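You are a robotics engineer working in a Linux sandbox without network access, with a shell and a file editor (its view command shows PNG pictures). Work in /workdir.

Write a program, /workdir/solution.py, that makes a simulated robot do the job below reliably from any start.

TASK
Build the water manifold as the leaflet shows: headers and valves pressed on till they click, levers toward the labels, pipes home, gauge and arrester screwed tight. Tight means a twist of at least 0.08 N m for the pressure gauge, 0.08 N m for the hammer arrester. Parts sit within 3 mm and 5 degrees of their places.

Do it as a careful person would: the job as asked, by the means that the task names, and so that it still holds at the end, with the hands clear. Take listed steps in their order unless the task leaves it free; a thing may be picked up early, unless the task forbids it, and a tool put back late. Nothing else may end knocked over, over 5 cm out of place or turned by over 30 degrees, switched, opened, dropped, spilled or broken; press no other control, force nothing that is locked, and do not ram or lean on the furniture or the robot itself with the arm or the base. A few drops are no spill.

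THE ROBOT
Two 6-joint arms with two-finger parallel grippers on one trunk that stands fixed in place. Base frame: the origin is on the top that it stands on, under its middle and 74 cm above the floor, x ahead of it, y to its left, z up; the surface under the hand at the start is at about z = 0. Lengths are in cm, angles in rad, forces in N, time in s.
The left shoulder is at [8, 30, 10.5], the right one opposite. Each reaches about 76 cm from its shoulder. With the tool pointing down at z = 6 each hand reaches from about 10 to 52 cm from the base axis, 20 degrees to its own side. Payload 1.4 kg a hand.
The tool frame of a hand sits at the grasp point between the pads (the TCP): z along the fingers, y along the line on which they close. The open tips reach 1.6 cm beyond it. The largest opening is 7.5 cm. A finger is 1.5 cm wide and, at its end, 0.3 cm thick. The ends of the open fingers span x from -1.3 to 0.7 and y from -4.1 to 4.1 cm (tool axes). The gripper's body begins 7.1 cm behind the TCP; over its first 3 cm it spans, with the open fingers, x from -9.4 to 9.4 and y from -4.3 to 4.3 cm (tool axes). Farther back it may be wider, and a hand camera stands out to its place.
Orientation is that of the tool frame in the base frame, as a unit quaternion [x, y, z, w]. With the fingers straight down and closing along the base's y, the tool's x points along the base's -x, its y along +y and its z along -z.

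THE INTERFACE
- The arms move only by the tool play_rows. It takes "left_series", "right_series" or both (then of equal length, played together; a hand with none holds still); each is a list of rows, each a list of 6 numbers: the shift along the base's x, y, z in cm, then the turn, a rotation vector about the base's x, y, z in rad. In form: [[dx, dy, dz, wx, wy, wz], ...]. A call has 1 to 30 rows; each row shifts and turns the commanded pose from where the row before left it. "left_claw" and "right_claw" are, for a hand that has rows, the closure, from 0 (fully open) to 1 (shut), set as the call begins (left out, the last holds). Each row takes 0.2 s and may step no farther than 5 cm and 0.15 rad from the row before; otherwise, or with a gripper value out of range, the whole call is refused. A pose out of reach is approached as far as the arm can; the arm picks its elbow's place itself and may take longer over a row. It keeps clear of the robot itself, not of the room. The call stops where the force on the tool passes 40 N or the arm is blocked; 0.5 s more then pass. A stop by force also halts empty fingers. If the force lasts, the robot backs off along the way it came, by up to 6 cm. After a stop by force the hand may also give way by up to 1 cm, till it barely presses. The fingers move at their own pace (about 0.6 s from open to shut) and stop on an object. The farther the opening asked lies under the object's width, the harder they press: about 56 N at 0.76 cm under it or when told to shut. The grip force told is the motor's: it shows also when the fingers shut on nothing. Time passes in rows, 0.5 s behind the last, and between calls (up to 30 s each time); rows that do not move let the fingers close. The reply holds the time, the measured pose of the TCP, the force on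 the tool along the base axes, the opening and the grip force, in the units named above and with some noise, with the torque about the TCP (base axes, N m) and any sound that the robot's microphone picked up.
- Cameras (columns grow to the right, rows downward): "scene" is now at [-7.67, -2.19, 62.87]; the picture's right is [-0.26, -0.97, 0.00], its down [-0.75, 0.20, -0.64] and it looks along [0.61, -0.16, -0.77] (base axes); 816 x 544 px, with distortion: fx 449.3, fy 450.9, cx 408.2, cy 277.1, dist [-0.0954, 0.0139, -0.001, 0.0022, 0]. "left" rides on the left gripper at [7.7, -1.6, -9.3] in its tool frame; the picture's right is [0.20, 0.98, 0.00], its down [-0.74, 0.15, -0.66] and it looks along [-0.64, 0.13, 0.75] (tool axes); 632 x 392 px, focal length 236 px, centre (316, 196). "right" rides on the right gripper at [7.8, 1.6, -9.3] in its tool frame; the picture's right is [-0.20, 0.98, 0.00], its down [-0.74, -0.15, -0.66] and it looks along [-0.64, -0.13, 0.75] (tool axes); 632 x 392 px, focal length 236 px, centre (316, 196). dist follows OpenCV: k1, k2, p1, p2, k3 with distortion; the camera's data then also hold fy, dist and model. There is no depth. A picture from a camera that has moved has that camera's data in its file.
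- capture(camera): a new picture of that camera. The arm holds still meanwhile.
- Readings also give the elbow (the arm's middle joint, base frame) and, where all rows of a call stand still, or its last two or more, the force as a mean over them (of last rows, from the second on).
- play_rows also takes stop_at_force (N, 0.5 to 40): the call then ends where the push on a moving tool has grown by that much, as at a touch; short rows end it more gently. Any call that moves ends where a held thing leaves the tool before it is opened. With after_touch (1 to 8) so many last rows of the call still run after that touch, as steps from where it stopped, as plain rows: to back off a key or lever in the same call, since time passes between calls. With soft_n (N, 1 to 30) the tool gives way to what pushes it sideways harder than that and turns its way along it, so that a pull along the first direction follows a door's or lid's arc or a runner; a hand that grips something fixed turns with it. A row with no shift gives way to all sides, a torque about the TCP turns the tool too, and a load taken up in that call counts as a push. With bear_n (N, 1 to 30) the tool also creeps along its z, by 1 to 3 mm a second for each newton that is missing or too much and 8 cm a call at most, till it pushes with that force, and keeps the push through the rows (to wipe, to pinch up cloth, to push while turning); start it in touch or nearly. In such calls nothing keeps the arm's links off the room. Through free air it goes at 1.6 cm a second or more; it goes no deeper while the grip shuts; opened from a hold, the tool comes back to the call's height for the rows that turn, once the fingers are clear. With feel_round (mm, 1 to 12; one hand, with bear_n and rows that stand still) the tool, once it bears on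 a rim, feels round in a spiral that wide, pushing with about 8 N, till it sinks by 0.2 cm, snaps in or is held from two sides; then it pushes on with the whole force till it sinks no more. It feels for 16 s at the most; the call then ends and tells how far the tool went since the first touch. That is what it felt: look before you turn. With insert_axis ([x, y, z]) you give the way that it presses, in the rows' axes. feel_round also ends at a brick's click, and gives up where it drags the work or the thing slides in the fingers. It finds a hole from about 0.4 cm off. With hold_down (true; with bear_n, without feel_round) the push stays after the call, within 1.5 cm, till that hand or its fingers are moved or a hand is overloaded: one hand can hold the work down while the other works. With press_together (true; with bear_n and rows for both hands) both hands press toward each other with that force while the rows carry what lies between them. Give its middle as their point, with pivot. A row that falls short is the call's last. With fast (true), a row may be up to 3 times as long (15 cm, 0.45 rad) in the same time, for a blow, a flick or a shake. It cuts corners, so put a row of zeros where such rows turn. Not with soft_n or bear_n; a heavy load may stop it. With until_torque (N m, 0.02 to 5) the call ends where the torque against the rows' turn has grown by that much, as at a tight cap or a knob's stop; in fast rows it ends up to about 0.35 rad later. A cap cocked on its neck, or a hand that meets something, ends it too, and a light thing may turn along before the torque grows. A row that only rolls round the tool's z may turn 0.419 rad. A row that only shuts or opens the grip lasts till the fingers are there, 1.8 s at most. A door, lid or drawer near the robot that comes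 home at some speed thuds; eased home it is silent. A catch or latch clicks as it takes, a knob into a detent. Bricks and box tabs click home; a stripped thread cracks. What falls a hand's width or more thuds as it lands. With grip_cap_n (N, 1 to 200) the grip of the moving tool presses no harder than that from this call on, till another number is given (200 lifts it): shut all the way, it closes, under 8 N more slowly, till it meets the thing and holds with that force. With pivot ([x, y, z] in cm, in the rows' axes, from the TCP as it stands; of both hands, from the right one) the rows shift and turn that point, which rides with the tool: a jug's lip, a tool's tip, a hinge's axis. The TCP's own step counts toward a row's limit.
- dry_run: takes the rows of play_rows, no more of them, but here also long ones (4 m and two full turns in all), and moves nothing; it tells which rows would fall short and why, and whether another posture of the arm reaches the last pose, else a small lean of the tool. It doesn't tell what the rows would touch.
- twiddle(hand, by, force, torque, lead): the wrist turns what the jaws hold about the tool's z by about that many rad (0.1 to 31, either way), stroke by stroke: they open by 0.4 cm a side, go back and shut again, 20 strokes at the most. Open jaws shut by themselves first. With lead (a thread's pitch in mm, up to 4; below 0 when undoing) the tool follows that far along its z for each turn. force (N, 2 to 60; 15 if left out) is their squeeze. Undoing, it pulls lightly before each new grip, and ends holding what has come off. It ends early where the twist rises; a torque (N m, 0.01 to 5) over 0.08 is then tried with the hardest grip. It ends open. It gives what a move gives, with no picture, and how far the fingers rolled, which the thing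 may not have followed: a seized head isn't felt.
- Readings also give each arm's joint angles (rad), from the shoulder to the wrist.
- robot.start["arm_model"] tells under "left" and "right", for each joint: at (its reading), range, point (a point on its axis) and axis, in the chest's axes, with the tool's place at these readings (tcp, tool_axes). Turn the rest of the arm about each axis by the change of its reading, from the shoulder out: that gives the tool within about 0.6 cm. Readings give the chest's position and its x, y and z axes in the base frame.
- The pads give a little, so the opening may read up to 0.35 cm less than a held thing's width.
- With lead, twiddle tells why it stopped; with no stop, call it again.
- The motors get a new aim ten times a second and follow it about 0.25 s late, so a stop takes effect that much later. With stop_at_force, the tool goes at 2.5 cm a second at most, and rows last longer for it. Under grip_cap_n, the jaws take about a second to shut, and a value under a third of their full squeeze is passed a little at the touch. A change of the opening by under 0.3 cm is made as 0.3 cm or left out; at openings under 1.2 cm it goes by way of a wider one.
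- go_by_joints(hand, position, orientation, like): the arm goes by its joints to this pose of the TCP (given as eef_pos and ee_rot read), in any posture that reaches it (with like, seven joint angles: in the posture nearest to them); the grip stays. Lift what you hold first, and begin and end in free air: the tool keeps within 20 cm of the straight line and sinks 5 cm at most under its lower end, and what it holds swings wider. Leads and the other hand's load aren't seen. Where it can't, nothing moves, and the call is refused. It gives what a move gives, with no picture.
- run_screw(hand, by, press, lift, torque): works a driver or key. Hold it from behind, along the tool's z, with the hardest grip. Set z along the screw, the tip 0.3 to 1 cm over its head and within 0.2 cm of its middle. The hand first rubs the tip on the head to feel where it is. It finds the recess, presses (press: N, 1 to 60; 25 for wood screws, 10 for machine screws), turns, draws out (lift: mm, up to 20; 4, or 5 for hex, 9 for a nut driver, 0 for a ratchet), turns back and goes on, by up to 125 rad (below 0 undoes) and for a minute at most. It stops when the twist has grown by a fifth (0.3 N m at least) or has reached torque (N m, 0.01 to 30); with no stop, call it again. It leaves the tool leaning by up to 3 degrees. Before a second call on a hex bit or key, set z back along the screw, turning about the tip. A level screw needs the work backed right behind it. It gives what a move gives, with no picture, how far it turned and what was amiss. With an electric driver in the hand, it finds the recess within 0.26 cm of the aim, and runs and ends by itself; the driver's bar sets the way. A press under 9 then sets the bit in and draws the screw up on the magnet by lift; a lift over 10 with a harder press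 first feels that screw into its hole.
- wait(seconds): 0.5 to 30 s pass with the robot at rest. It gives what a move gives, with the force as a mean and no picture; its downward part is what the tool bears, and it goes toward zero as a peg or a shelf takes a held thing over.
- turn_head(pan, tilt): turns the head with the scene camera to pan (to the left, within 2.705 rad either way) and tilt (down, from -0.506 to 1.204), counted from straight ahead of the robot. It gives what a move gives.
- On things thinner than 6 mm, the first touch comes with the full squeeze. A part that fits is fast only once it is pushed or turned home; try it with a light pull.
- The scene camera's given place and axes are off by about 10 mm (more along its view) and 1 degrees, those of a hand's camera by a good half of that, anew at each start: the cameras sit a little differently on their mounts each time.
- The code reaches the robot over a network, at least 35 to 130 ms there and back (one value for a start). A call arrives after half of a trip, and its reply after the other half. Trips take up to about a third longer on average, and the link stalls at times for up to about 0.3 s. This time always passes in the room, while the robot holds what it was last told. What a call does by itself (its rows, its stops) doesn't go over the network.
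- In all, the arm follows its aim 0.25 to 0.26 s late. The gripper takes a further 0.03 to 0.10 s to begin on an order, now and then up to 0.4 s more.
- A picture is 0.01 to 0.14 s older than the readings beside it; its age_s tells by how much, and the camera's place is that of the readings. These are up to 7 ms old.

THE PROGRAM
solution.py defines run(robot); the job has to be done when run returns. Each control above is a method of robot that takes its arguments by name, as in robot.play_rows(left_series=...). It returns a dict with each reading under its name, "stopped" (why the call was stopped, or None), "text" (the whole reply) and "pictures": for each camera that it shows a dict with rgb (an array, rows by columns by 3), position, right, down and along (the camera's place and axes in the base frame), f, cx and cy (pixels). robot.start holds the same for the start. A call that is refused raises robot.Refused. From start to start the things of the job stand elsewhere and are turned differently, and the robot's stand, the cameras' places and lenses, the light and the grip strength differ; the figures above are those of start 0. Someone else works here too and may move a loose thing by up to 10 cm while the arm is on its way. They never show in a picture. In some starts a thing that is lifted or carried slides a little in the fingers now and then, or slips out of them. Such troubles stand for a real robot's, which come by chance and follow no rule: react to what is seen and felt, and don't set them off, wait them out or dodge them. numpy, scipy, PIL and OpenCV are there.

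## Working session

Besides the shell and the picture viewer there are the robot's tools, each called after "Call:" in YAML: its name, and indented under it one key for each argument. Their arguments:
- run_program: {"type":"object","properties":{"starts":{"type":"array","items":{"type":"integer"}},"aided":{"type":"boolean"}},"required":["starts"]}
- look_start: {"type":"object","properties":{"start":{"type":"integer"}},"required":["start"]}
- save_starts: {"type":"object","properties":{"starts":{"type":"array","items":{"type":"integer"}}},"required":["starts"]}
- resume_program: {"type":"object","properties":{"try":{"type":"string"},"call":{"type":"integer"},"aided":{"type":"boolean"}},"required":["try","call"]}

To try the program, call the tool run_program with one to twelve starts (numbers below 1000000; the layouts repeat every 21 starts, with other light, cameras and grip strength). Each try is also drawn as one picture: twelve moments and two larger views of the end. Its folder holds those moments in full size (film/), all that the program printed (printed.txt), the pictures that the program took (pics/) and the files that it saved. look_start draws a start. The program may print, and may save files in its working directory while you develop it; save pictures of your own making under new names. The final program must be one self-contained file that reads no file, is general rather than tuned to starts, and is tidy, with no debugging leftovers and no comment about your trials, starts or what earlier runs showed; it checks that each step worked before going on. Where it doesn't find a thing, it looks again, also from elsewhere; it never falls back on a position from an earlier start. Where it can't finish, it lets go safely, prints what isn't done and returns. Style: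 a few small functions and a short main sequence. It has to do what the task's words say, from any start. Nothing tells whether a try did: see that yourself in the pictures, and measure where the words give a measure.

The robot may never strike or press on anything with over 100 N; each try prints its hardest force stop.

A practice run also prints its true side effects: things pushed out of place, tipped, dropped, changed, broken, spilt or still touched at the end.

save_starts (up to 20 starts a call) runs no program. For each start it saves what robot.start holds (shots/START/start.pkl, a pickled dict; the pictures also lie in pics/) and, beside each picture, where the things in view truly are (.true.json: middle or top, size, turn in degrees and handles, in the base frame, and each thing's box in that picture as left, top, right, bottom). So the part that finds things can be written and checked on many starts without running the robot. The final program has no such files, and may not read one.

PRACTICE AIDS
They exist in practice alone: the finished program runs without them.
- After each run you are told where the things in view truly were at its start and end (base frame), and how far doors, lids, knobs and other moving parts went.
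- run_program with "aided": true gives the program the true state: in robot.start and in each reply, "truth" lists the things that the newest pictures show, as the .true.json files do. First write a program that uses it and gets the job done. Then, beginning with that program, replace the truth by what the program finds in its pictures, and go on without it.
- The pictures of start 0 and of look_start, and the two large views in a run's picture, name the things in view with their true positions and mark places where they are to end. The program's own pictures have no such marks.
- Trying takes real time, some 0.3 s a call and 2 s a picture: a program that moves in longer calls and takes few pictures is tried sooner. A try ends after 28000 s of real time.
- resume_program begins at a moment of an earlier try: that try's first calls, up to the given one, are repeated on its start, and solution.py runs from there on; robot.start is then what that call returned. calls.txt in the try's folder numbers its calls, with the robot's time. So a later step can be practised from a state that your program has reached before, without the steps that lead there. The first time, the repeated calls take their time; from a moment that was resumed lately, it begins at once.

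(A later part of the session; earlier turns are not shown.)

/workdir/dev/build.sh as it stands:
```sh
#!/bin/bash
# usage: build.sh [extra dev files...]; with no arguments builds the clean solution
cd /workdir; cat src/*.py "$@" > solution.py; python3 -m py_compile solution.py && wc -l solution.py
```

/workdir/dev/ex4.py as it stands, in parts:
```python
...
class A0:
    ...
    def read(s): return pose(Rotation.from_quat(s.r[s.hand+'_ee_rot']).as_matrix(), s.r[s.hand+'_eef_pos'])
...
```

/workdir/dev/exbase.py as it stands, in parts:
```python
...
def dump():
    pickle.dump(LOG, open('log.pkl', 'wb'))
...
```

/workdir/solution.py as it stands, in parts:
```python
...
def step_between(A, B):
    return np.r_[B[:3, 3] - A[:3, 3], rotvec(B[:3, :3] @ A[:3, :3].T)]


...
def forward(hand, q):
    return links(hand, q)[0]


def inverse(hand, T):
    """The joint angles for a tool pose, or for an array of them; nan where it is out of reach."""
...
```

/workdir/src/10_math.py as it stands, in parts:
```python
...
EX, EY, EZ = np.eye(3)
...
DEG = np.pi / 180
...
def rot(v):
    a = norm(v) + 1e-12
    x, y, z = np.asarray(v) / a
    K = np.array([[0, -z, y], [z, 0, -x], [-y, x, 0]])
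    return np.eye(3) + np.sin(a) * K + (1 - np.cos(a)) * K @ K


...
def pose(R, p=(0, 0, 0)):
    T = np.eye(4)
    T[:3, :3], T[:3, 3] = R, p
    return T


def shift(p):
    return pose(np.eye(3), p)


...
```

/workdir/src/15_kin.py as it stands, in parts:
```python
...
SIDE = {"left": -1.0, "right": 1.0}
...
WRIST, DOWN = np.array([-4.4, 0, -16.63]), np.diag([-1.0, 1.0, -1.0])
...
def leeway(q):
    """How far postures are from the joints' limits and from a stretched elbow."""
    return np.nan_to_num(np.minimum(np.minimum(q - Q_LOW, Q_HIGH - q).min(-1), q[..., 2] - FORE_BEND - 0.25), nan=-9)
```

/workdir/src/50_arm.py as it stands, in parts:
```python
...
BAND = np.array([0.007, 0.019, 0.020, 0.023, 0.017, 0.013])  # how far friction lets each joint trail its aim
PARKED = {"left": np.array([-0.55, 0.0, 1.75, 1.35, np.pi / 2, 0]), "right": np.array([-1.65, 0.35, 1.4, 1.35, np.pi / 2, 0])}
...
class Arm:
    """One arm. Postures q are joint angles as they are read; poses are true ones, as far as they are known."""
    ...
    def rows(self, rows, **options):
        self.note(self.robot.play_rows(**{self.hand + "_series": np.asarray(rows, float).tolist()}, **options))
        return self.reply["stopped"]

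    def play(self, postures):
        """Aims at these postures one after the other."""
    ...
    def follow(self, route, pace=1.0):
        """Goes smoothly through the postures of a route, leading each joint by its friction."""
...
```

```bash
cd /workdir; cat runs/010_start0/log.txt | tail -32; echo; grep -n -v -E "^ *[0-9.]+ c[0-9]+ p[0-9]+ +(calib|track)" runs/010_start1/log.txt | sed -n 20,110p | cut -c1-230
```

```text
  85.9 c32 p14  travel right [ 26.9  -19.91  12.58] miss [-0.32 -0.24 -0.50|-1.3 0.2 0.5] cpu 0.07
  85.9 c33 p15    track 17 m 0.85 n 467 [0.51 -0.15 0.23|0.0 -0.4 -0.5] cpu 0.28
  85.9 c33 p15 calib right 3 [-0.96  0.37  0.29  2.67  1.99  0.69] [0.80 0.25 -0.07|-0.0 -0.1 -0.0] [-0.07 0.03 -0.00|-0.2 -0.5 -0.1] cpu 0.09
  90.1 c34 p15  travel right [ 28.73 -12.87  16.73] miss [-0.00 -0.06 -0.01|0.2 0.2 0.3] cpu 0.06
  90.1 c35 p16    track 17 m 0.87 n 429 [-0.07 0.03 -0.16|-0.1 0.2 0.0] cpu 0.23
  90.1 c35 p16 calib right 4 [-0.96  0.13  0.44  2.78  2.08  0.64] [0.86 0.31 -0.07|-0.0 -0.1 -0.0] [-0.08 0.02 -0.01|-0.2 -0.6 -0.1] cpu 0.13
  99.4 c37 p16  travel right [ 25.46 -26.62  13.69] miss [-0.27 0.03 -0.10|-0.3 0.1 0.5] cpu 0.10
  99.4 c38 p17    track 17 m 0.95 n 257 [0.11 -0.26 -0.07|-0.3 0.1 -0.3] cpu 0.15
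  99.4 c38 p17 calib right 5 [-1.   -0.    0.61  2.76  1.96  0.51] [0.89 0.37 -0.06|-0.0 -0.1 -0.0] [-0.07 0.01 -0.03|-0.1 -0.5 -0.1] cpu 0.16
 103.8 c39 p17  travel right [ 27.14 -20.51  15.82] miss [-0.14 0.04 -0.16|0.1 0.5 -0.1] cpu 0.06
 103.8 c40 p18    track 17 m 0.97 n 270 [0.05 -0.03 -0.11|-0.2 0.1 0.2] cpu 0.14
 103.8 c40 p18 calib right 6 [-0.99 -0.07  0.61  2.77  1.95  0.52] [0.88 0.37 -0.08|-0.0 -0.1 -0.0] [-0.08 -0.00 -0.04|-0.1 -0.5 -0.0] cpu 0.17
 107.9 c41 p18  travel right [ 23.37 -11.45  12.78] miss [-0.21 -0.15 -0.24|-0.7 0.9 0.1] cpu 0.05
 107.9 c42 p19    track 17 m 0.83 n 468 [0.09 0.13 0.07|0.1 -0.1 0.1] cpu 0.22
 107.9 c42 p19 calib right 7 [-1.01 -0.05  0.64  2.77  1.87  0.53] [0.89 0.34 -0.09|-0.1 -0.2 -0.0] [-0.08 -0.01 -0.04|-0.1 -0.5 0.0] cpu 0.18
 119.1 c44 p19  travel right [  3.13 -60.86  12.74] miss [-0.16 0.00 0.12|-0.3 0.2 -0.2] cpu 0.15
 121.9 c45 p19  travel left [36.29 23.47 15.2 ] miss [-0.06 0.23 -0.14|0.5 -0.5 -0.4] cpu 0.06
 121.9 c46 p20 update cpu 2.20 cold wate [36.4 13.1  3.9] 0.88; hot water [36.5 19.9  4. ] 0.78; hammer ar [40.9 26.4  2.2] 0.79
 121.9 c46 p20 PLAN hot water header [36.46 19.89  4.03] left steps 1 h[ 0.  -2.8  1.6] w4.8/4.8 tilt 22->20 to [43. -2.  2.] up1 cost 0.4 cpu 1.35
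 126.5 c47 p20  width 4.80 -> 4.80 grip 0.00
 131.2 c48 p20  travel left [36.04 19.79  7.52] miss [-0.12 -0.12 -0.05|-1.0 0.6 0.7] cpu 0.11
 131.2 c49 p21    track 11 m 0.60 n 199 [0.24 0.26 -0.09|0.9 -1.3 0.1] cpu 0.20
 135.5 c51 p21  settle left miss [-0.10 -0.05 -0.11|-0.1 0.6 0.2] F [1.3, -0.2, 1.3]
 137.0 c52 p21  width 0 -> 2.79 grip 56.70
 143.7 c54 p21  travel left [42.84 -3.83  7.5 ] miss [-0.28 0.53 -0.65|1.6 0.8 0.8] cpu 0.34
 143.7 c55 p22    track 11 m 0.49 n 237 [0.05 0.03 0.18|0.9 -0.3 0.3] cpu 0.15
 143.7 c55 p22    held est-true [-0.17  0.01  0.14] true [42.7, -3.5, 7.6] yaw -89.00 tilt 5
 143.7 c55 p22    track 17 m 0.94 n 394 [-0.20 -0.03 -0.16|-0.7 -0.0 -0.5] cpu 0.24
 146.9 c56 p22  settle left miss [-0.06 0.70 -1.25|2.1 1.2 0.4] F [2.0, 0.0, -2.7]
 146.9 c57 p23    track 11 m 0.26 n 230 [0.02 -0.00 0.28|0.4 -4.0 -0.3] cpu 0.13
 146.9 c57 p23 SETBACK the hot water header has slipped
 146.9 c57 p23 cpu total 21.20

46: 103.8 c38 p17  travel right [ 28.62 -17.38  16.4 ] miss [-0.07 -0.09 -0.43|-0.3 0.6 0.2] cpu 0.06
49: 107.8 c40 p18  travel right [23.43 -7.68 13.37] miss [-0.03 -0.02 -0.04|-0.1 0.2 -0.2] cpu 0.05
52: 120.3 c43 p19  travel right [  3.77 -62.48  12.54] miss [-0.04 -0.13 -0.09|-0.0 0.2 -0.5] cpu 0.28
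53: 123.5 c44 p19  travel left [36.   24.78 15.28] miss [-0.20 0.14 -0.03|0.5 -0.1 -0.3] cpu 0.06
54: 123.5 c45 p20 update cpu 2.15 hot water [36.3 21.4  3.8] 0.78; cold wate [36.3 14.5  3.8] 0.79; pressure  [23.5 29.   3.2] 0.66; hammer ar [47.9 32.   2.3] 0.43
55: 123.5 c45 p20 PLAN hot water header [36.31 21.37  3.84] left steps 1 h[ 0.  -2.8  1.6] w4.8/4.8 tilt 21->20 to [44. -0.  2.] up1 cost 0.4 cpu 1.20
56: 128.0 c46 p20  width 4.80 -> 4.81 grip 0.00
57: 132.3 c47 p20  travel left [35.55 21.27  7.28] miss [-0.44 -0.09 -0.11|-1.0 0.7 0.5] cpu 0.10
59: 136.7 c50 p21  settle left miss [-0.35 0.01 -0.08|-0.3 0.5 -0.0] F [0.1, 0.7, 0.9]
60: 138.2 c51 p21  width 0 -> 2.79 grip 52.00
61: 145.6 c53 p21  travel left [43.19 -2.21  7.07] miss [-0.37 0.58 -1.08|1.9 1.2 0.3] cpu 0.36
63: 145.6 c54 p22    held est-true [-0.16  0.   -0.16] true [42.7, -4.1, 7.5] yaw -90.00 tilt 2
65: 148.9 c55 p22  settle left miss [-0.08 0.26 -1.72|1.3 1.7 0.1] F [2.6, -2.5, -3.6]
67: 148.9 c56 p23    held est-true [ 0.06  0.21 -0.03] true [42.6, -4.0, 6.2] yaw -90.00 tilt 4
69: 152.2 c57 p23  settle left miss [-0.28 0.05 -1.26|1.1 1.4 -0.2] F [2.4, -1.0, -4.8]
71: 152.2 c58 p24    held est-true [ 0.02  0.2  -0.02] true [42.6, -4.0, 6.7] yaw -90.00 tilt 3
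73: 155.5 c59 p24  settle left miss [-0.28 0.11 -0.92|0.8 1.1 -0.2] F [2.1, -1.3, -4.7]
75: 155.5 c60 p25    held est-true [ 0.14  0.29 -0.06] true [42.5, -4.0, 7.1] yaw -90.00 tilt 3
77: 158.8 c61 p25  settle left miss [-0.26 0.07 -0.71|0.8 0.9 -0.1] F [-0.2, 0.1, -5.9]
78: 162.4 c62 p25  settle left miss [-0.10 -0.04 0.37|-0.0 -0.1 -0.2] F [0.3, -1.0, -3.5]
79: 162.4 c62 p25   down h 0.06 [-0.10 -0.04 0.07|-0.0 -0.1 -0.2] [0.3, -1.0, -3.5]
80: 163.8 c64 p26   press h -0.03 [-0.05 -0.02 -0.02|-0.1 -0.1 -0.2] [6.7, -5.8, 3.7] 2.79
81: 164.8 c65 p26   press h -0.10 [-0.08 -0.04 -0.08|-0.5 -0.6 -0.2] [6.2, -4.7, 6.0] 2.79
82: 165.8 c66 p26   press h -0.20 [-0.08 -0.01 -0.17|-1.0 -1.1 -0.0] [4.7, -3.6, 8.2] 2.79
83: 166.8 c67 p26   press h -0.29 [-0.08 -0.03 -0.25|-1.4 -1.5 -0.2] [2.7, -1.5, 10.7] 2.79
84: 167.9 c68 p26   press h -0.40 [-0.08 -0.03 -0.34|-1.8 -2.0 0.0] [2.6, -1.7, 12.6] 2.79
85: 168.9 c69 p26   press h -0.46 [-0.07 -0.05 -0.40|-2.1 -2.3 -0.1] [1.4, 0.1, 15.8] 2.79
86: 169.9 c70 p26   press h -0.58 [-0.10 -0.03 -0.51|-2.4 -2.6 -0.1] [-0.2, 0.0, 18.1] 2.79
87: 170.9 c71 p26    say play_rows heard: snap
88: 170.9 c71 p26   press h -0.70 [-0.11 -0.01 -0.63|-2.5 -2.8 -0.1] [-2.3, 2.4, 21.3] 2.81
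89: 171.9 c72 p26   press h -0.78 [-0.13 -0.04 -0.70|-2.9 -3.1 -0.1] [-2.5, 4.1, 22.9] 2.81
90: 174.0 c75 p27  width 4.80 -> 4.81 grip 0.00
91: 175.8 c77 p28 DONE hot water header true-seat [0. 0. 0.] true [42.8, -4.0, 4.6] yaw -90.00 tilt 0 [1.8, 7.4]
92: 175.8 c77 p28 PLAN cold water header [36.32 14.5   3.83] left steps 1 h[ 0.  -8.2  1.6] w4.8/4.8 tilt 20->20 to [34. -0.  2.] up1 cost 0.4 cpu 2.24
93: 179.0 c78 p28  width 4.80 -> 4.81 grip 0.00
94: 184.5 c79 p28  travel left [36.38 14.05  8.97] miss [0.39 -0.44 1.59|-1.7 -2.0 -0.6] cpu 0.11
96: 189.2 c82 p29  settle left miss [0.79 -0.39 2.02|-1.8 -2.7 0.3] F [0.0, -0.1, 0.4]
97: 190.4 c83 p29  width 0 -> 0.00 grip 38.00
98: 191.6 c84 p29  width 4.80 -> 4.85 grip 0.00
99: 193.2 c85 p29 SETBACK the fingers missed the cold water header
100: 194.2 c86 p29  width 7.50 -> 7.50 grip 0.00
101: 200.2 c87 p29  travel left [36.61 17.96 16.54] miss [0.21 0.15 1.11|0.8 -2.4 -0.2] cpu 0.14
102: 200.2 c88 p30 update cpu 1.70 cold wate [36.9 14.3  3.7] 0.78
103: 200.2 c88 p30 PLAN cold water header [36.91 14.29  3.71] left steps 1 h[ 0.  -8.2  1.6] w4.8/4.8 tilt 20->20 to [34. -0.  2.] up1 cost 0.4 cpu 0.50
104: 203.8 c89 p30  width 4.80 -> 4.81 grip 0.10
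105: 209.7 c90 p30  travel left [37.01 13.85  8.98] miss [0.42 -0.45 1.72|-2.3 -2.1 0.7] cpu 0.14
107: 214.3 c93 p31  settle left miss [0.77 -0.47 1.94|-1.8 -2.7 0.3] F [0.7, -0.3, 0.3]
108: 215.5 c94 p31  width 0 -> 0.00 grip 38.00
109: 216.7 c95 p31  width 4.80 -> 4.77 grip 0.20
110: 218.3 c96 p31 SETBACK the fingers missed the cold water header
111: 219.3 c97 p31  width 7.50 -> 7.47 grip 0.00
112: 228.7 c99 p31  travel left [34.51 11.84 16.56] miss [0.03 -0.08 1.26|-2.3 -1.4 0.8] cpu 0.21
113: 228.7 c100 p32 update cpu 2.11 cold wate [37.1 14.   3.7] 0.73
114: 228.7 c100 p32 PLAN cold water header [37.07 14.    3.71] left steps 1 h[ 0.  -8.2  1.6] w4.8/4.8 tilt 20->20 to [34. -0.  2.] up1 cost 0.4 cpu 0.50
115: 232.5 c101 p32  width 4.80 -> 4.77 grip 0.00
116: 241.5 c103 p32  travel left [37.26 13.88  9.04] miss [0.52 -0.13 1.77|-0.6 -2.7 -0.2] cpu 0.17
118: 246.0 c106 p33  settle left miss [0.75 -0.31 2.00|-1.5 -2.8 0.5] F [1.1, -0.2, 0.8]
119: 247.3 c107 p33  width 0 -> 0.00 grip 39.40
120: 248.5 c108 p33  width 4.80 -> 4.85 grip 0.00
121: 250.1 c109 p33 SETBACK the fingers missed the cold water header
122: 251.1 c110 p33  width 7.50 -> 7.50 grip 0.10
123: 253.4 c111 p33  travel left [36.02 18.21 16.3 ] miss [0.34 0.05 1.32|0.3 -3.3 0.5] cpu 0.03
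124: 253.4 c112 p34 update cpu 1.71 cold wate [36.9 13.9  3.7] 0.65
125: 253.4 c112 p34 PLAN cold water header [36.92 13.91  3.74] left steps 1 h[ 0.  -8.2  1.6] w4.8/4.8 tilt 20->20 to [34. -0.  2.] up1 cost 0.4 cpu 0.54
126: 257.1 c113 p34  width 4.80 -> 4.81 grip 0.10
127: 260.4 c114 p34  travel left [36.81 13.53  8.83] miss [0.21 -0.37 1.55|-1.8 -1.8 -0.4] cpu 0.09
129: 265.0 c117 p35  settle left miss [0.63 -0.43 1.95|-1.7 -2.6 0.2] F [-0.4, -0.5, -0.3]
130: 266.2 c118 p35  width 0 -> 0.00 grip 38.90
131: 267.4 c119 p35  width 4.80 -> 4.77 grip 0.00
132: 269.1 c120 p35 SETBACK the fingers missed the cold water header
133: 270.1 c121 p35  width 7.50 -> 7.47 grip 0.10
134: 276.5 c122 p35  travel left [33.79 11.59 16.18] miss [-0.02 -0.20 0.94|-1.9 -1.4 0.8] cpu 0.15
135: 276.5 c123 p36 update cpu 1.68 cold wate [37.  13.4  3.8] 0.81
136: 281.6 c124 p36  travel left [45.7  29.95 15.38] miss [0.21 0.06 1.48|-0.2 -2.3 0.8] cpu 0.06
137: 281.6 c125 p37 update cpu 1.50 hammer ar [47.9 32.9  2.3] 0.92
138: 281.6 c125 p37 PLAN hammer arrester [47.95 32.85  2.26] left steps 3 h[0.  0.  4.8] w4.5/4.5 tilt 3->0 to [17.  7.  1.] up0 cost 0.3 cpu 0.60
139: 284.8 c126 p37  width 4.50 -> 4.46 grip 0.00
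140: 294.7 c128 p37  travel left [48.27 33.06  8.38] miss [0.27 0.17 1.32|1.0 -2.1 -0.4] cpu 0.23
142: 299.1 c131 p38  settle left miss [0.41 0.19 1.48|0.6 -2.3 0.5] F [1.4, -0.5, 0.7]
143: 300.7 c132 p38  width 0 -> 0.00 grip 40.10
144: 301.7 c133 p38  width 4.50 -> 4.46 grip 0.00
145: 303.5 c134 p38 SETBACK the fingers missed the hammer arrester
146: 304.5 c135 p38  width 7.50 -> 7.47 grip 0.10
147: 308.8 c136 p38  travel left [45.43 34.97 15.18] miss [0.13 0.32 1.34|1.4 -1.8 0.1] cpu 0.07
148: 308.8 c137 p39 update cpu 0.86 hammer ar [48.8 31.6  2.2] 0.87
149: 308.8 c137 p39 PLAN hammer arrester [48.77 31.63  2.17] left steps 3 h[0.  0.  4.8] w4.5/4.5 tilt 11->10 to [17.  7.  1.] up0 cost 0.3 cpu 0.45
150: 311.3 c138 p39  width 4.50 -> 4.46 grip 0.10
151: 315.5 c139 p39  travel left [49.22 31.61  9.09] miss [0.51 -0.01 2.14|-0.1 -3.3 0.7] cpu 0.07
153: 320.2 c142 p40  settle left miss [0.63 0.07 2.17|0.2 -3.3 0.4] F [-1.8, 0.4, -2.1]
154: 321.2 c143 p40  width 0 -> 0.00 grip 40.20
155: 322.4 c144 p40  width 4.50 -> 4.46 grip 0.20
```

```bash
cd /workdir; cat dev/dv2.py
```

```text
import os
os.environ['OPENBLAS_NUM_THREADS']='1'
import sys,glob,json,pickle,time
from PIL import Image
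for _f in sorted(glob.glob('/workdir/src/*.py')): exec(compile(open(_f).read(),_f,'exec'))
np.set_printoptions(precision=3, suppress=True, linewidth=170)
def rundir(n,s='*'): return sorted(glob.glob(f'/workdir/runs/{n:03d}_start{s}'))[0]
def save(n,a): Image.fromarray(np.uint8(a)).save(f'/workdir/v/{n}.png')
def truth(s):
    return list({(t['name'],tuple(t['centre'])):t for f in glob.glob(f'/workdir/shots/{s}/pics/*.true.json') for t in json.load(open(f))['things']}.values())
def draw(v, items, zoom=600, pad=15, flip=True, whole=False):
    Ss = [v.outline(b, T, o, 1.5) for b, T, o in items]; uv = np.vstack([S.uv for S in Ss]+[np.zeros((0,2))])
    if whole or not len(uv): lo,hi=np.zeros(2,int),v.size
    else: lo = np.maximum(uv.min(0) - pad, 0).astype(int); hi = np.minimum(uv.max(0) + pad, v.size).astype(int)
    if zoom > 20: zoom = zoom / (hi - lo).max()
    im = cv2.resize(np.uint8(v.rgb[lo[1]:hi[1], lo[0]:hi[0]]), None, fx=zoom, fy=zoom, interpolation=cv2.INTER_CUBIC)
    for p in (uv - lo + .5) * zoom - .5: cv2.circle(im, (int(round(p[0])), int(round(p[1]))), 0 if zoom<1.9 else 1, (0, 255, 0), -1)
    return np.ascontiguousarray(im[::-1, ::-1]) if flip and v.size[0]<700 else im
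def tile(ims, name, cols=3):
    h = max(i.shape[0] for i in ims); w = max(i.shape[1] for i in ims)
    W = np.zeros((h * ((len(ims) + cols - 1) // cols), w * cols, 3), np.uint8)
    for k, i in enumerate(ims): W[k // cols * h:k // cols * h + i.shape[0], k % cols * w:k % cols * w + i.shape[1]] = i
    save(name, W)
def ortho(v,x0,x1,y0,y1,z,s=20):
    X,Y=np.meshgrid(np.arange(x1,x0,-1/s),np.arange(y1,y0,-1/s),indexing='ij')
    uv=v.project(np.stack([X,Y,X*0+z],-1)).astype(np.float32)
    return np.uint8(np.clip(cv2.remap(v.rgb,uv[...,0],uv[...,1],cv2.INTER_CUBIC),0,255))
P0=shift((36.3,-10,PLATE_TOP))
def kind_of(name): return [k for k in KINDS if k.name==name][0]
def load_view(f):
    d=pickle.load(open(f,'rb')); v=View.__new__(View); v.rgb=np.float32(d['rgb']); v.focal=d['focal']; v.centre=d['centre']; v.T=d['T']; v.size=np.array(v.rgb.shape[1::-1])
    b=Bench.__new__(Bench); b.plate=d['plate']; b.mounted=[Part(kind_of(n),T) for n,T in d['mounted']]; b.loose=[Part(kind_of(n),T) for n,T in d['loose']]; b.arms=[]
    b.built=PLATE.body
    b.built=joined([p for p in b.mounted if p.kind.family=="header"])
    for h,a in zip(SIDE,d['arms']):
        A=Arm.__new__(Arm); A.hand=h; A.told=forward(h,a['q']); A.width=a['width']; A.base=a['base']; A.bias=a['bias']; A.mount=a['mount']; A.held=a['held'] and Part(kind_of(a['held'][0]),a['held'][1]); b.arms.append(A)
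    if d['tag']=='scene': hid=[p for A in b.arms for p in A.shape(A.q)]; A=None
    else: A=b.arms[d['tag']=='right']; hid=[(finger_body(round(A.width,2)),A.pose)]+A.shape(A.q,4)[1:]
    v.balance(b.things()+hid)
    return SimpleNamespace(v=v,b=b,hid=hid,arm=A,d=d,W=b.plate@inv(P0))
def est_truth(p,W):
    """centre, yaw, tilt of a found part in the truth's terms"""
    T=inv(W)@p.T; return apply(T,p.kind.body.mid), np.degrees(np.arccos(T[2,2]))
PAL=np.uint8([(230,200,0),(220,110,50),(255,0,0),(0,60,255),(110,85,60),(150,150,150),(255,255,255),(0,0,0),(250,240,200),(60,90,60)])
```

```bash
cd /workdir; sed -n 58,76p runs/010_start1/calls.txt | cut -c1-250; ls runs; ls runs/008_start*/ | head -20; grep -n -E "DONE|press|twiddle|say|down" runs/010_start1/log.txt | sed -n 12,80p | cut -c1-200
```

```text
58 152.3 s capture
59 155.5 s play_rows
60 155.6 s capture
61 158.8 s play_rows
62 162.4 s play_rows
63 162.5 s capture
64 163.8 s play_rows
65 164.8 s play_rows
66 165.8 s play_rows
67 166.8 s play_rows
68 167.9 s play_rows
69 168.9 s play_rows
70 169.9 s play_rows
71 170.9 s play_rows
72 171.9 s play_rows
73 172.0 s capture
74 172.9 s go_by_joints
75 174.0 s play_rows
76 175.8 s play_rows
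002_start1
004_start0
005_start11
005_start3
006_start11
006_start13
006_start20
006_start3
006_start7
006_start9
007_start3
008_start0
008_start1
008_start3
008_start4
009_start0
009_start13
009_start2
009_start20
009_start6
010_start0
010_start1
runs/008_start0/:
calls.txt
film
film.png
log.pkl
pics
printed.txt
solution.py

runs/008_start1/:
calls.txt
film
film.png
log.pkl
pics
printed.txt
solution.py

runs/008_start3/:
calls.txt
87: 170.9 c71 p26    say play_rows heard: snap
88: 170.9 c71 p26   press h -0.70 [-0.11 -0.01 -0.63|-2.5 -2.8 -0.1] [-2.3, 2.4, 21.3] 2.81
89: 171.9 c72 p26   press h -0.78 [-0.13 -0.04 -0.70|-2.9 -3.1 -0.1] [-2.5, 4.1, 22.9] 2.81
91: 175.8 c77 p28 DONE hot water header true-seat [0. 0. 0.] true [42.8, -4.0, 4.6] yaw -90.00 tilt 0 [1.8, 7.4]
181: 364.7 c170 p45 update cpu 1.05 pressure  [23.5 29.2  3.2] 0.55
182: 364.7 c170 p45 PLAN pressure gauge [23.54 29.21  3.23] left steps 2 h[0.  0.  3.5] w7.0/7.0 tilt 2->0 to [15. -3.  0.] up1 cost 0.0 cpu 0.39
193: 390.6 c183 p47 PLAN pressure gauge [15.06 -3.19  2.3 ] left steps 2 h[0.  0.  3.5] w7.0/7.0 tilt 20->20 to [ 23. -15.   1.] up1 cost 0.1 cpu 11.37
204: 430.4 c197 p49 PLAN pressure gauge [ 23.39 -15.17   3.2 ] NONE cpu 17.41
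205: 430.4 c197 p49 SETBACK no pressure gauge can be gripped
206: 430.4 c197 p49 PLAN pressure gauge [ 23.39 -15.17   3.2 ] NONE cpu 17.14
207: 430.4 c197 p49 SETBACK no pressure gauge can be gripped
208: 430.4 c197 p49 PLAN pressure gauge [ 23.39 -15.17   3.2 ] NONE cpu 17.14
209: 430.4 c197 p49 SETBACK no pressure gauge can be gripped
210: 430.4 c197 p49 PLAN pressure gauge [ 23.39 -15.17   3.2 ] NONE cpu 17.06
211: 430.4 c197 p49 SETBACK no pressure gauge can be gripped
212: 430.4 c197 p49 PLAN pressure gauge [ 23.39 -15.17   3.2 ] NONE cpu 17.20
213: 430.4 c197 p49 SETBACK no pressure gauge can be gripped
230: 516.1 c218 p52    say play_rows right hand out of reach, approached as far as the arm can: row 2 (row 2: the arm would meet the robot's body; short by 0.5 cm and 0.087 rad)
231: 517.8 c220 p52    say play_rows right hand out of reach, approached as far as the arm can: row 1 (row 1: the arm would meet the robot's body; short by 0.4 cm and 0.035 rad)
234: 521.0 c222 p53    say play_rows right hand out of reach, approached as far as the arm can: row 12 (row 12: the arm would meet the robot's body; short by 0.6 cm and 0.035 rad)
240: 531.5 c228 p53    say play_rows right hand out of reach, approached as far as the arm can: row 3 (row 3: joint 4 at its end (1 is at the shoulder); short by 1.0 cm and 0.087 rad)
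241: 532.6 c229 p53    say play_rows right hand out of reach, approached as far as the arm can: row 2 (row 2: joint 4 at its end (1 is at the shoulder); short by 3.2 cm and 0.035 rad)
246: 551.9 c235 p55 update cpu 1.21 red lever [15.2 -3.5  1.2] 0.77; blue leve [ 15.3 -18.6   1.2] 0.73; pressure  [ 23.4 -15.8   3.2] 0.62
262: 594.5 c252 p57    say play_rows right hand out of reach, approached as far as the arm can: row 1 (row 1: the arm would meet the robot's body; short by 0.2 cm and 0.052 rad)
263: 596.4 c254 p57    say play_rows right hand out of reach, approached as far as the arm can: row 2 (row 2: the arm would meet the robot's body; short by 0.6 cm and 0.087 rad)
266: 599.7 c256 p58    say play_rows right hand out of reach, approached as far as the arm can: row 12 (row 12: the arm would meet the robot's body; short by 0.6 cm and 0.035 rad)
273: 610.6 c262 p58    say play_rows right hand out of reach, approached as far as the arm can: row 3 (row 3: joint 4 at its end (1 is at the shoulder); short by 0.7 cm and 0.07 rad)
279: 619.7 c267 p59    say play_rows right hand out of reach, approached as far as the arm can: row 3 (row 3: the arm would meet the robot's body; short by 0.9 cm and 0.087 rad)
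280: 621.5 c269 p59    say play_rows right hand out of reach, approached as far as the arm can: row 1 (row 1: the arm would meet the robot's body; short by 0.5 cm and 0.035 rad)
283: 624.3 c271 p60    say play_rows right hand out of reach, approached as far as the arm can: row 9 (row 9: the arm would meet the robot's body; short by 0.6 cm and 0.052 rad)
284: 626.8 c272 p60    say play_rows right hand out of reach, approached as far as the arm can: row 9 (row 9: the arm would meet the robot's body; short by 0.5 cm and 0.052 rad)
288: 631.5 c275 p60    say play_rows right hand out of reach, approached as far as the arm can: row 8 (row 8: joint 4 at its end (1 is at the shoulder); short by 1.0 cm and 0.0 rad)
293: 644.5 c281 p61 update cpu 1.95 red lever [15.2 -3.7  1.2] 0.77; blue leve [ 15.2 -18.6   1.2] 0.76; pressure  [ 23.3 -15.8   3.2] 0.54
296: 657.7 c284 p61    say play_rows right hand out of reach, approached as far as the arm can: row 10 (row 10: the arm would meet the robot's body; short by 0.9 cm and 0.122 rad)
297: 659.3 c286 p61    say play_rows right hand out of reach, approached as far as the arm can: row 1 (row 1: the arm would meet the robot's body; short by 0.4 cm and 0.017 rad)
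300: 661.5 c288 p62    say play_rows right hand out of reach, approached as far as the arm can: row 7 (row 7: the arm would meet the robot's body; short by 0.7 cm and 0.017 rad)
307: 670.3 c294 p62    say play_rows right hand out of reach, approached as far as the arm can: row 1 (row 1: joint 4 at its end (1 is at the shoulder); short by 0.6 cm and 0.017 rad)
312: 682.5 c299 p63    say play_rows right hand out of reach, approached as far as the arm can: row 17 (row 17: the arm would meet the robot's body; short by 0.4 cm and 0.105 rad)
313: 684.1 c301 p63    say play_rows right hand out of reach, approached as far as the arm can: row 1 (row 1: the arm would meet the robot's body; short by 0.6 cm and 0.035 rad)
316: 686.7 c303 p64    say play_rows right hand out of reach, approached as far as the arm can: row 9 (row 9: the arm would meet the robot's body; short by 0.7 cm and 0.035 rad)
320: 693.2 c307 p64    say play_rows right hand out of reach, approached as far as the arm can: row 3 (row 3: joint 4 at its end (1 is at the shoulder); short by 0.6 cm and 0.017 rad)
324: 695.5 c309 p64    say play_rows right hand out of reach, approached as far as the arm can: row 1 (row 1: joint 4 at its end (1 is at the shoulder); short by 0.7 cm and 0.07 rad)
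326: 701.4 c312 p65 update cpu 2.15 red lever [15.2 -3.7  1.2] 0.77; blue leve [ 15.1 -18.7   1. ] 0.66; pressure  [ 23.3 -15.9   3.2] 0.58
329: 709.1 c314 p65    say play_rows right hand out of reach, approached as far as the arm can: row 14 (row 14: the arm would meet the robot's body; short by 0.5 cm and 0.087 rad)
330: 710.7 c316 p65    say play_rows right hand out of reach, approached as far as the arm can: row 1 (row 1: the arm would meet the robot's body; short by 0.5 cm and 0.017 rad)
339: 722.7 c324 p66    say play_rows right hand out of reach, approached as far as the arm can: row 1 (row 1: joint 4 at its end (1 is at the shoulder); short by 1.5 cm and 0.07 rad)
341: 726.2 c327 p67 update cpu 2.27 red lever [15.2 -3.6  1.1] 0.71; pressure  [ 23.3 -15.9   3.2] 0.73; blue leve [ 15.  -18.5   1.2] 0.51
346: 744.0 c331 p69 update cpu 1.86 blue leve [ 15.  -19.    1.2] 0.77; pressure  [ 23.2 -16.    3.2] 0.62; red lever [15.  -4.   1.1] 0.58
351: 756.2 c335 p70    say play_rows right hand out of reach, approached as far as the arm can: row 3 (row 3: the arm would meet the robot's body; short by 1.0 cm and 0.017 rad)
358: 765.7 c341 p70    say play_rows right hand out of reach, approached as far as the arm can: row 1 (row 1: joint 4 at its end (1 is at the shoulder); short by 3.1 cm and 0.035 rad)
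360: 770.3 c344 p71 update cpu 2.15 blue leve [ 15.  -18.8   1.2] 0.71; pressure  [ 23.3 -15.9   3.2] 0.60; red lever [15.1 -3.9  1.3] 0.54
363: 783.7 c347 p71    say play_rows right hand out of reach, approached as far as the arm can: row 9 (row 9: the arm would meet the robot's body; short by 0.7 cm and 0.0 rad)
366: 785.2 c349 p72    say play_rows right hand out of reach, approached as far as the arm can: row 3 (row 3: the arm would meet the robot's body; short by 0.7 cm and 0.0 rad)
370: 791.7 c353 p72    say play_rows right hand out of reach, approached as far as the arm can: row 5 (row 5: joint 4 at its end (1 is at the shoulder); short by 0.8 cm and 0.0 rad)
374: 794.4 c355 p72    say play_rows right hand out of reach, approached as far as the arm can: row 1 (row 1: joint 4 at its end (1 is at the shoulder); short by 3.1 cm and 0.035 rad)
376: 800.2 c358 p73 update cpu 1.90 blue leve [ 15.  -18.8   1.1] 0.83; pressure  [ 23.2 -15.9   3.2] 0.64; red lever [15.2 -3.6  1.1] 0.50; pressure  [ 13.  -29.9   2.5] 0.41
379: 812.2 c361 p73    say play_rows right hand out of reach, approached as far as the arm can: row 2 (row 2: the arm would meet the robot's body; short by 0.3 cm and 0.0 rad)
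380: 813.8 c363 p73    say play_rows right hand out of reach, approached as far as the arm can: row 1 (row 1: the arm would meet the robot's body; short by 0.4 cm and 0.017 rad)
383: 815.6 c365 p74    say play_rows right hand out of reach, approached as far as the arm can: row 4 (row 4: the arm would meet the robot's body; short by 1.0 cm and 0.017 rad)
387: 821.6 c369 p74    say play_rows right hand out of reach, approached as far as the arm can: row 2 (row 2: joint 4 at its end (1 is at the shoulder); short by 0.6 cm and 0.0 rad)
391: 824.4 c371 p74    say play_rows right hand out of reach, approached as far as the arm can: row 1 (row 1: the arm would meet the robot's body; short by 0.3 cm and 0.017 rad)
393: 833.4 c375 p75 update cpu 1.92 blue leve [ 15.  -18.8   1.2] 0.68; pressure  [ 23.2 -15.9   3.2] 0.62; red lever [15.1 -3.9  1.2] 0.52
398: 846.9 c380 p76    say play_rows right hand out of reach, approached as far as the arm can: row 2 (row 2: the arm would meet the robot's body; short by 0.4 cm and 0.035 rad)
402: 853.3 c384 p76    say play_rows right hand out of reach, approached as far as the arm can: row 5 (row 5: joint 4 at its end (1 is at the shoulder); short by 0.8 cm and 0.0 rad)
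406: 855.9 c386 p76    say play_rows right hand out of reach, approached as far as the arm can: row 1 (row 1: joint 4 at its end (1 is at the shoulder); short by 0.8 cm and 0.035 rad)
408: 861.3 c389 p77 update cpu 1.90 blue leve [ 15.  -18.8   1.2] 0.79; pressure  [ 23.3 -15.9   3.2] 0.59; red lever [15.2 -3.6  1.1] 0.37
411: 871.6 c391 p77    say play_rows right hand out of reach, approached as far as the arm can: row 28 (row 28: the arm would meet the robot's body; short by 0.3 cm and 0.07 rad)
412: 873.8 c393 p77    say play_rows right hand out of reach, approached as far as the arm can: row 3 (row 3: the arm would meet the robot's body; short by 0.2 cm and 0.052 rad)
415: 875.2 c395 p78    say play_rows right hand out of reach, approached as far as the arm can: row 3 (row 3: the arm would meet the robot's body; short by 0.7 cm and 0.07 rad)
```

```bash
cd /workdir; python3 -c "
import pickle
d=pickle.load(open('runs/008_start0/log.pkl','rb'))
print(type(d),len(d))
for e in d[:3]+d[20:23]:
    print({k:(v if not hasattr(v,'shape') else v.shape) for k,v in e.items()} if isinstance(e,dict) else [type(x) for x in e])
" | cut -c1-900; tail -50 runs/008_start0/solution.py
```

```text
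<class 'list'> 11
{'tag': '', 'T': (4, 4), 'cmd': (4, 4), 'F': (6,), 't': 1.2, 'text': "time: 1.2\nleft_eef_pos: [39.84, 29.28, 15.41]\nleft_ee_rot: [-0.004, 1.0, -0.011, 0.01]\nleft_force: [-4.1, -0.8, -2.3]\nleft_torque: [0.0, -0.06, 0.02]\nleft_width: 0.0\nleft_finger_force: 43.4\nleft_joint angles: [0.009, 0.433, 0.0, 1.176, 1.513, 1.55, 0.017]\nleft_elbow: [19.1, 29.9, 34.49]\nleft hand out of reach, approached as far as the arm can: row 3 (row 3: joint 4 at its end (1 is at the shoulder); short by 2.1 cm and 0.0 rad)\nright_eef_pos: [17.96, -52.57, 12.2]\nright_ee_rot: [0.008, 1.0, 0.011, -0.01]\nright_force: [-0.1, 0.2, 0.5]\nright_torque: [0.01, 0.01, -0.01]\nright_width: 7.5\nright_finger_force: 0.1\nright_joint angles: [-0.944, 0.056, 0.0, 1.784, 1.332, 1.574, -0.927]\nright_elbow: [7.99, -32.81, 36.89]\nleft joints allow a turn about the tool's z of: [2.094, -2.094]\nchest position: [-0.0, -0.0
{'tag': '', 'T': (4, 4), 'cmd': (4, 4), 'F': (6,), 't': 4.6, 'text': "time: 4.6\nleft_eef_pos: [21.78, 0.51, 12.69]\nleft_ee_rot: [0.011, 1.0, -0.002, -0.007]\nleft_force: [-3.2, 4.5, -2.3]\nleft_torque: [0.02, 0.06, -0.09]\nleft_width: 0.0\nleft_finger_force: 42.5\nleft_joint angles: [0.967, 0.337, 0.0, 1.426, 1.384, 1.557, 0.944]\nleft_elbow: [12.1, 21.2, 35.4]\nright_eef_pos: [17.96, -52.57, 12.2]\nright_ee_rot: [0.008, 1.0, 0.011, -0.01]\nright_force: [0.3, -0.4, -0.6]\nright_torque: [-0.02, 0.04, -0.03]\nright_width: 7.5\nright_finger_force: 0.0\nright_joint angles: [-0.944, 0.056, 0.0, 1.784, 1.332, 1.574, -0.927]\nright_elbow: [7.99, -32.81, 36.89]\nleft joints allow a turn about the tool's z of: [3.142, -1.047]\nchest position: [-0.0, -0.01, 10.5]\nchest axes: [[1.0, 0.0, 0.0], [0.0, 1.0, 0.0], [0.0, 0.0, 1.0]]\nhead pan, tilt: [-0.258, 0.881]", 'stopped': None}
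{'tag': '', 'T': (4, 4), 'cmd': (4, 4), 'F': (6,), 't': 6.1, 'text': "time: 6.1\nleft_eef_pos: [21.71, 0.3, 2.71]\nleft_ee_rot: [0.004, 1.0, 0.002, -0.009]\nleft_force: [1.6, -1.1, 14.5]\nleft_torque: [0.1, -0.07, -0.02]\nleft_width: 0.0\nleft_finger_force: 42.8\nleft_joint angles: [0.97, 0.401, 0.0, 1.737, 1.016, 1.559, 0.962]\nleft_elbow: [13.0, 19.82, 34.81]\nright_eef_pos: [17.96, -52.57, 12.2]\nright_ee_rot: [0.008, 1.0, 0.011, -0.01]\nright_force: [0.6, 0.1, 0.4]\nright_torque: [0.02, -0.01, 0.0]\nright_width: 7.5\nright_finger_force: 0.1\nright_joint angles: [-0.944, 0.056, 0.0, 1.784, 1.332, 1.574, -0.927]\nright_elbow: [7.99, -32.81, 36.89]\nleft joints allow a turn about the tool's z of: [3.142, -1.047]\nchest position: [-0.0, -0.01, 10.5]\nchest axes: [[1.0, 0.0, 0.0001], [0.0, 1.0, 0.0], [-0.0001, 0.0, 1.0]]\nhead pan, tilt: [-0.258, 0.881]", 'stopped': None}
    f = round(float(robot.start["pictures"]["scene"]["f"]), 1)
    return F.index(f) if f in F else None


import pickle
LOG=[]
class A0:
    def __init__(s, robot, hand):
        s.robot, s.hand, s.r = robot, hand, robot.start; s.cmd = s.read()
    def read(s): return pose(Rotation.from_quat(s.r[s.hand+'_ee_rot']).as_matrix(), s.r[s.hand+'_eef_pos'])
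    def q(s): return inverse(s.hand, s.read())
    def log(s, tag):
        LOG.append(dict(tag=tag, T=s.read(), cmd=s.cmd.copy(), F=np.r_[s.r[s.hand+'_force'], s.r[s.hand+'_torque']], t=s.r['time'], text=s.r['text'], stopped=s.r['stopped'])); pickle.dump(LOG, open('log.pkl','wb'))
    def poses(s, Ts, tag='', claw=None, **kw):
        rows=[]
        for T in Ts: rows.append([float(x) for x in step_between(s.cmd, T)]); s.cmd=T
        if claw is not None: kw[s.hand+'_claw']=claw
        for i in range(0,len(rows),30): s.r = s.robot.play_rows(**{s.hand+'_series': rows[i:i+30]}, **kw)
        s.log(tag)
    def line(s, T, tag='', step=2.5, **kw):
        d=step_between(s.cmd,T); n=int(max(1,np.ceil(norm(d[:3])/step),np.ceil(norm(d[3:])/.12))); C=s.cmd
        s.poses([pose(rot(d[3:]*k/n)@C[:3,:3], C[:3,3]+d[:3]*k/n) for k in range(1,n+1)], tag, **kw)
    def dither(s, tag='dither'):
        q=inverse(s.hand,s.cmd); amp=np.array([.008,.02,-.021,.024,.018,.014])
        s.poses([forward(s.hand,q+amp*a*(-1)**k) for k,a in enumerate(np.linspace(1.7,.8,7)) for _ in (0,1)]+[s.cmd], tag)
def run(robot):
    w=whoami(robot); print('start',w)
    A=A0(robot,'left'); P=pose(DOWN,(22.5,0,4.5))
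    A.line(shift((0,0,8))@A.cmd,claw=1.0); A.line(shift((0,0,12))@P); A.line(P); A.dither()
    if w==0:
        for k in range(16):
            A.line(shift((0,0,-.7))@A.cmd,'press')
            if A.r['stopped'] or A.r['left_force'][2]>30: break
        A.line(P,'back'); A.dither()
    if w==1:
        for n in (8,25):
            A.poses([A.cmd]*10,'bear%d'%n,bear_n=n); A.poses([A.cmd]*10,'bear%d again'%n,bear_n=n); A.poses([A.cmd]*2,'still')
            A.line(shift((0,0,3))@A.cmd,'up'); A.dither(); A.cmd=A.read(); A.line(P); A.dither()
    if w==3:
        for n in (4,15):
            A.line(shift((0,0,-10))@A.cmd,'stop%d'%n,step=.5,stop_at_force=n); A.cmd=A.read(); A.poses([A.cmd]*2,'still')
            print(robot.dry_run(left_series=[[0,0,3,0,0,0]])['text'])
            A.line(shift((0,0,3))@A.cmd,'up'); A.dither(); A.cmd=A.read(); A.line(P); A.dither()
    if w==4:
        for d in ((0,0,4),(0,0,4.3),(3,5,8),(3,5,8)):
            T=shift(d)@P; A.r=robot.go_by_joints(hand='left',position=list(T[:3,3]),orientation=list(Rotation.from_matrix(T[:3,:3]).as_quat())); A.cmd=T; A.log('joints'); A.dither()
        A.line(P); A.dither()
        A.poses([A.cmd]*10,'feel',bear_n=20,feel_round=4,hold_down=False); A.poses([A.cmd]*2,'still')
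        A.line(shift((0,0,3))@A.cmd,'up'); A.dither(); A.cmd=A.read(); A.line(P); A.dither()
        A.poses([A.cmd]*20,'hold',bear_n=20,hold_down=True); A.poses([A.cmd]*2,'still'); A.line(shift((0,0,3))@A.cmd,'up'); A.dither()
```

```bash
cd /workdir; cat > dev/k1.py <<'E'
exec(open('/workdir/dev/dv2.py').read())
def jac(hand,q):
    T=forward(hand,q); return np.array([step_between(T,forward(hand,q+1e-5*e))/1e-5 for e in np.eye(6)]).T*np.r_[[.01]*3,[1]*3][:,None]
d=pickle.load(open('/workdir/runs/008_start0/log.pkl','rb'))
X=[];Y=[]
for e in d:
    q=inverse('left',e['T']); qa=inverse('left',e['cmd']); tau=jac('left',q).T@e['F']
    print(e['tag'],e['F'][:3],'dq',q-qa,'tau',tau)
E
python3 dev/k1.py; cat runs/010_start1/solution.py | grep -n "sag" | head
```

```text
 [-4.1 -0.8 -2.3] dq [-0.001 -0.094  0.309 -0.238 -0.002 -0.001] tau [ 0.28   0.471  1.199  0.837 -0.128  0.05 ]
 [-3.2  4.5 -2.3] dq [ 0.004 -0.05   0.224 -0.169 -0.014 -0.018] tau [ 0.324  0.648  1.823  1.312  0.039 -0.285]
 [ 1.6 -1.1 14.5] dq [ 0.008  0.008  0.066 -0.061 -0.013 -0.   ] tau [-0.282 -4.648 -3.589  0.021 -0.324  0.027]
dither [-0.3  1.9 12.6] dq [ 0.002 -0.002  0.082 -0.077 -0.029 -0.004] tau [-0.198 -3.785 -2.09   0.769 -0.274 -0.085]
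press [-0.2  1.9 15. ] dq [ 0.003 -0.009  0.064 -0.052 -0.029 -0.003] tau [-0.257 -4.535 -2.61   0.823 -0.367 -0.053]
press [ 0.5  1.  19.6] dq [ 0.003 -0.016  0.046 -0.027 -0.029 -0.003] tau [-0.265 -6.053 -3.938  0.684 -0.511 -0.07 ]
press [ 0.2  1.1 25.1] dq [ 0.002 -0.023  0.029 -0.003 -0.029 -0.004] tau [-0.251 -7.771 -5.031  0.878 -0.628 -0.011]
press [ 0.1  3.1 27.5] dq [ 0.002 -0.031  0.014  0.022 -0.031 -0.002] tau [-0.553 -8.384 -4.982  1.35  -0.574 -0.077]
press [ 0.8  2.9 30.4] dq [ 0.    -0.041  0.006  0.044 -0.035 -0.002] tau [-0.706 -9.255 -5.693  1.352 -0.655 -0.087]
back [-0.9  3.9 12.6] dq [-0.002 -0.008  0.091 -0.087 -0.037 -0.004] tau [-0.393 -3.693 -1.531  1.158 -0.248 -0.11 ]
dither [-0.5  1.5 12.1] dq [ 0.003 -0.005  0.085 -0.081 -0.027 -0.003] tau [-0.056 -3.648 -2.063  0.694 -0.35  -0.087]
652:        self.base, self.bias, self.sag = HERE, np.zeros(6), np.zeros(6)
692:        self.aim = forward(self.hand, np.clip(self.q + self.sag, Q_LOW + 0.01, Q_HIGH - 0.01))
704:            T = forward(self.hand, np.clip(q + self.sag, Q_LOW + 0.01, Q_HIGH - 0.01))
742:            self.sag = np.clip(self.sag + 0.6 * (goal - self.q), -0.03, 0.03)
```

View /workdir/runs/010_start1/film.png

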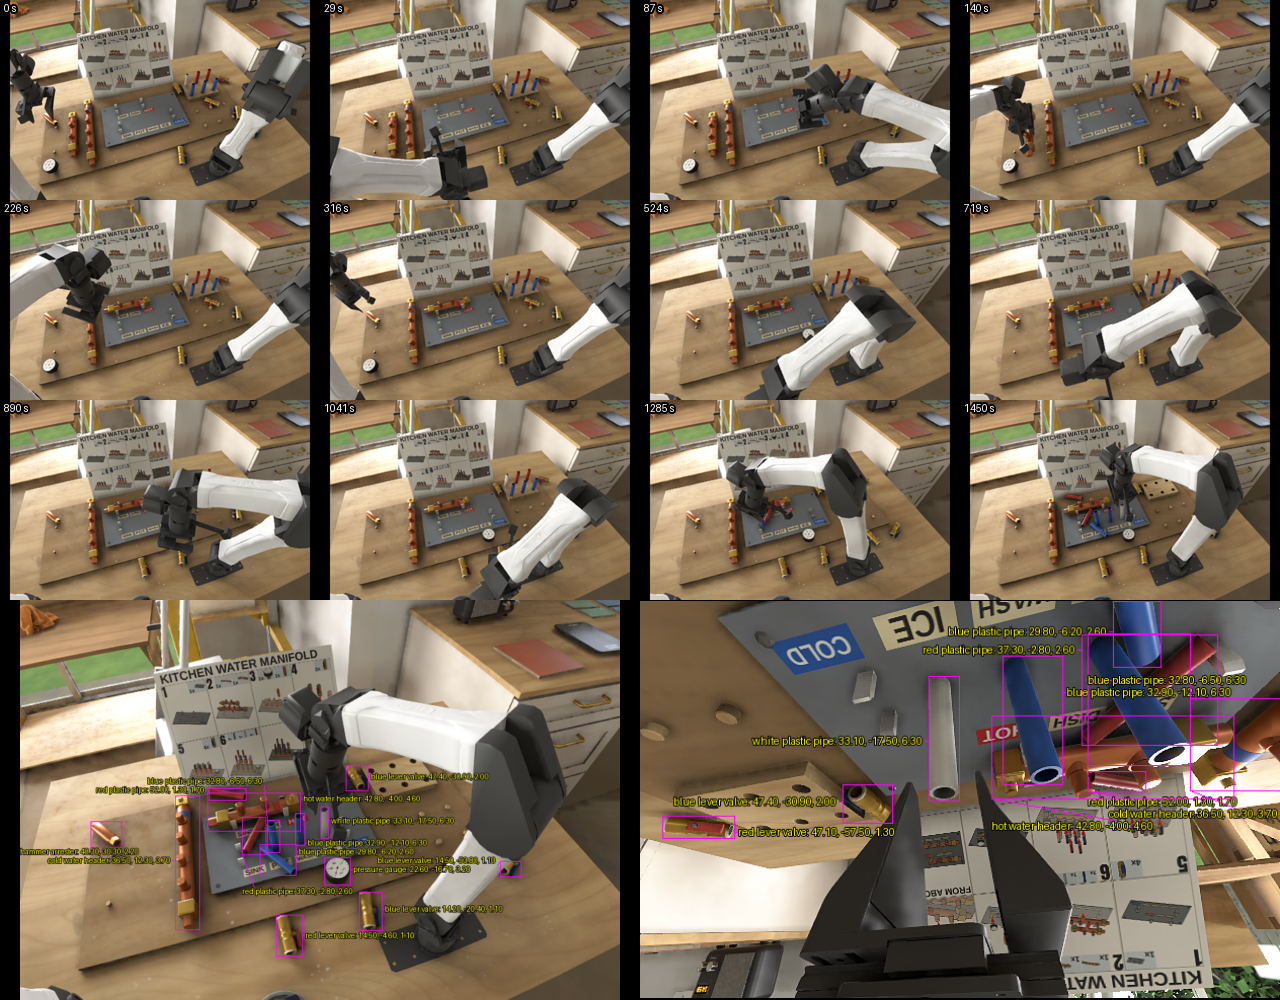

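```bash
cd /workdir; cat > dev/e1.py <<'E'
import pickle
def run(robot):
    rng=np.random.default_rng(int(robot.start['pictures']['scene']['f']*10)); D=[]; P=[]
    arms=[Arm(robot,h) for h in SIDE]
    for arm in arms:
        h=arm.hand; s=-SIDE[h]
        def rec(tag): D.append((h,tag,arm.q,inverse(h,arm.aim),np.r_[arm.reply[h+'_force'],arm.reply[h+'_torque']]))
        for p,tilt in (((30,30*s,17),20),((45,25*s,20),40),((22,5*s,17),10)):
            T=pose(rot(-tilt*DEG*EY)@DOWN,p); q0=inverse(h,T); arm.follow([q0])
            for k in range(8):
                arm.play([q0+BAND*rng.uniform(-1.5,1.5,6)]*2); arm.rows([np.zeros(6)]*3); rec('free')
        arm.follow([inverse(h,pose(rot(-20*DEG*EY)@DOWN,(35,25*s,18)))])
        for n in range(250):
            while True:
                lean=rng.uniform(0,50)*DEG*rot(rng.uniform(0,7)*EZ)[0]
                T=pose(rot(lean)@rot(rng.uniform(-3.2,3.2)*EZ)@DOWN,(rng.uniform(6,24),rng.uniform(-15,25)*s,rng.uniform(1,20)))
                V=shift((12,0,0))@T
                if leeway(inverse(h,T))>0.05 and leeway(inverse(h,V))>0.05: break
            qs=np.linspace(arm.q,inverse(h,V),6)[1:]; Ts=[arm.aim]+[forward(h,q) for q in qs]+[T]
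            try: txt=robot.dry_run(**{h+'_series':[step_between(a,b).tolist() for a,b in zip(Ts,Ts[1:])]})['text']
            except robot.Refused as e: txt='REF'+str(e)
            P.append((h,T,txt))
        arm.follow([PARKED[h]])
    pickle.dump((D,P),open('e1.pkl','wb'))
E
dev/build.sh dev/e1.py
```

```text
1350 solution.py
```

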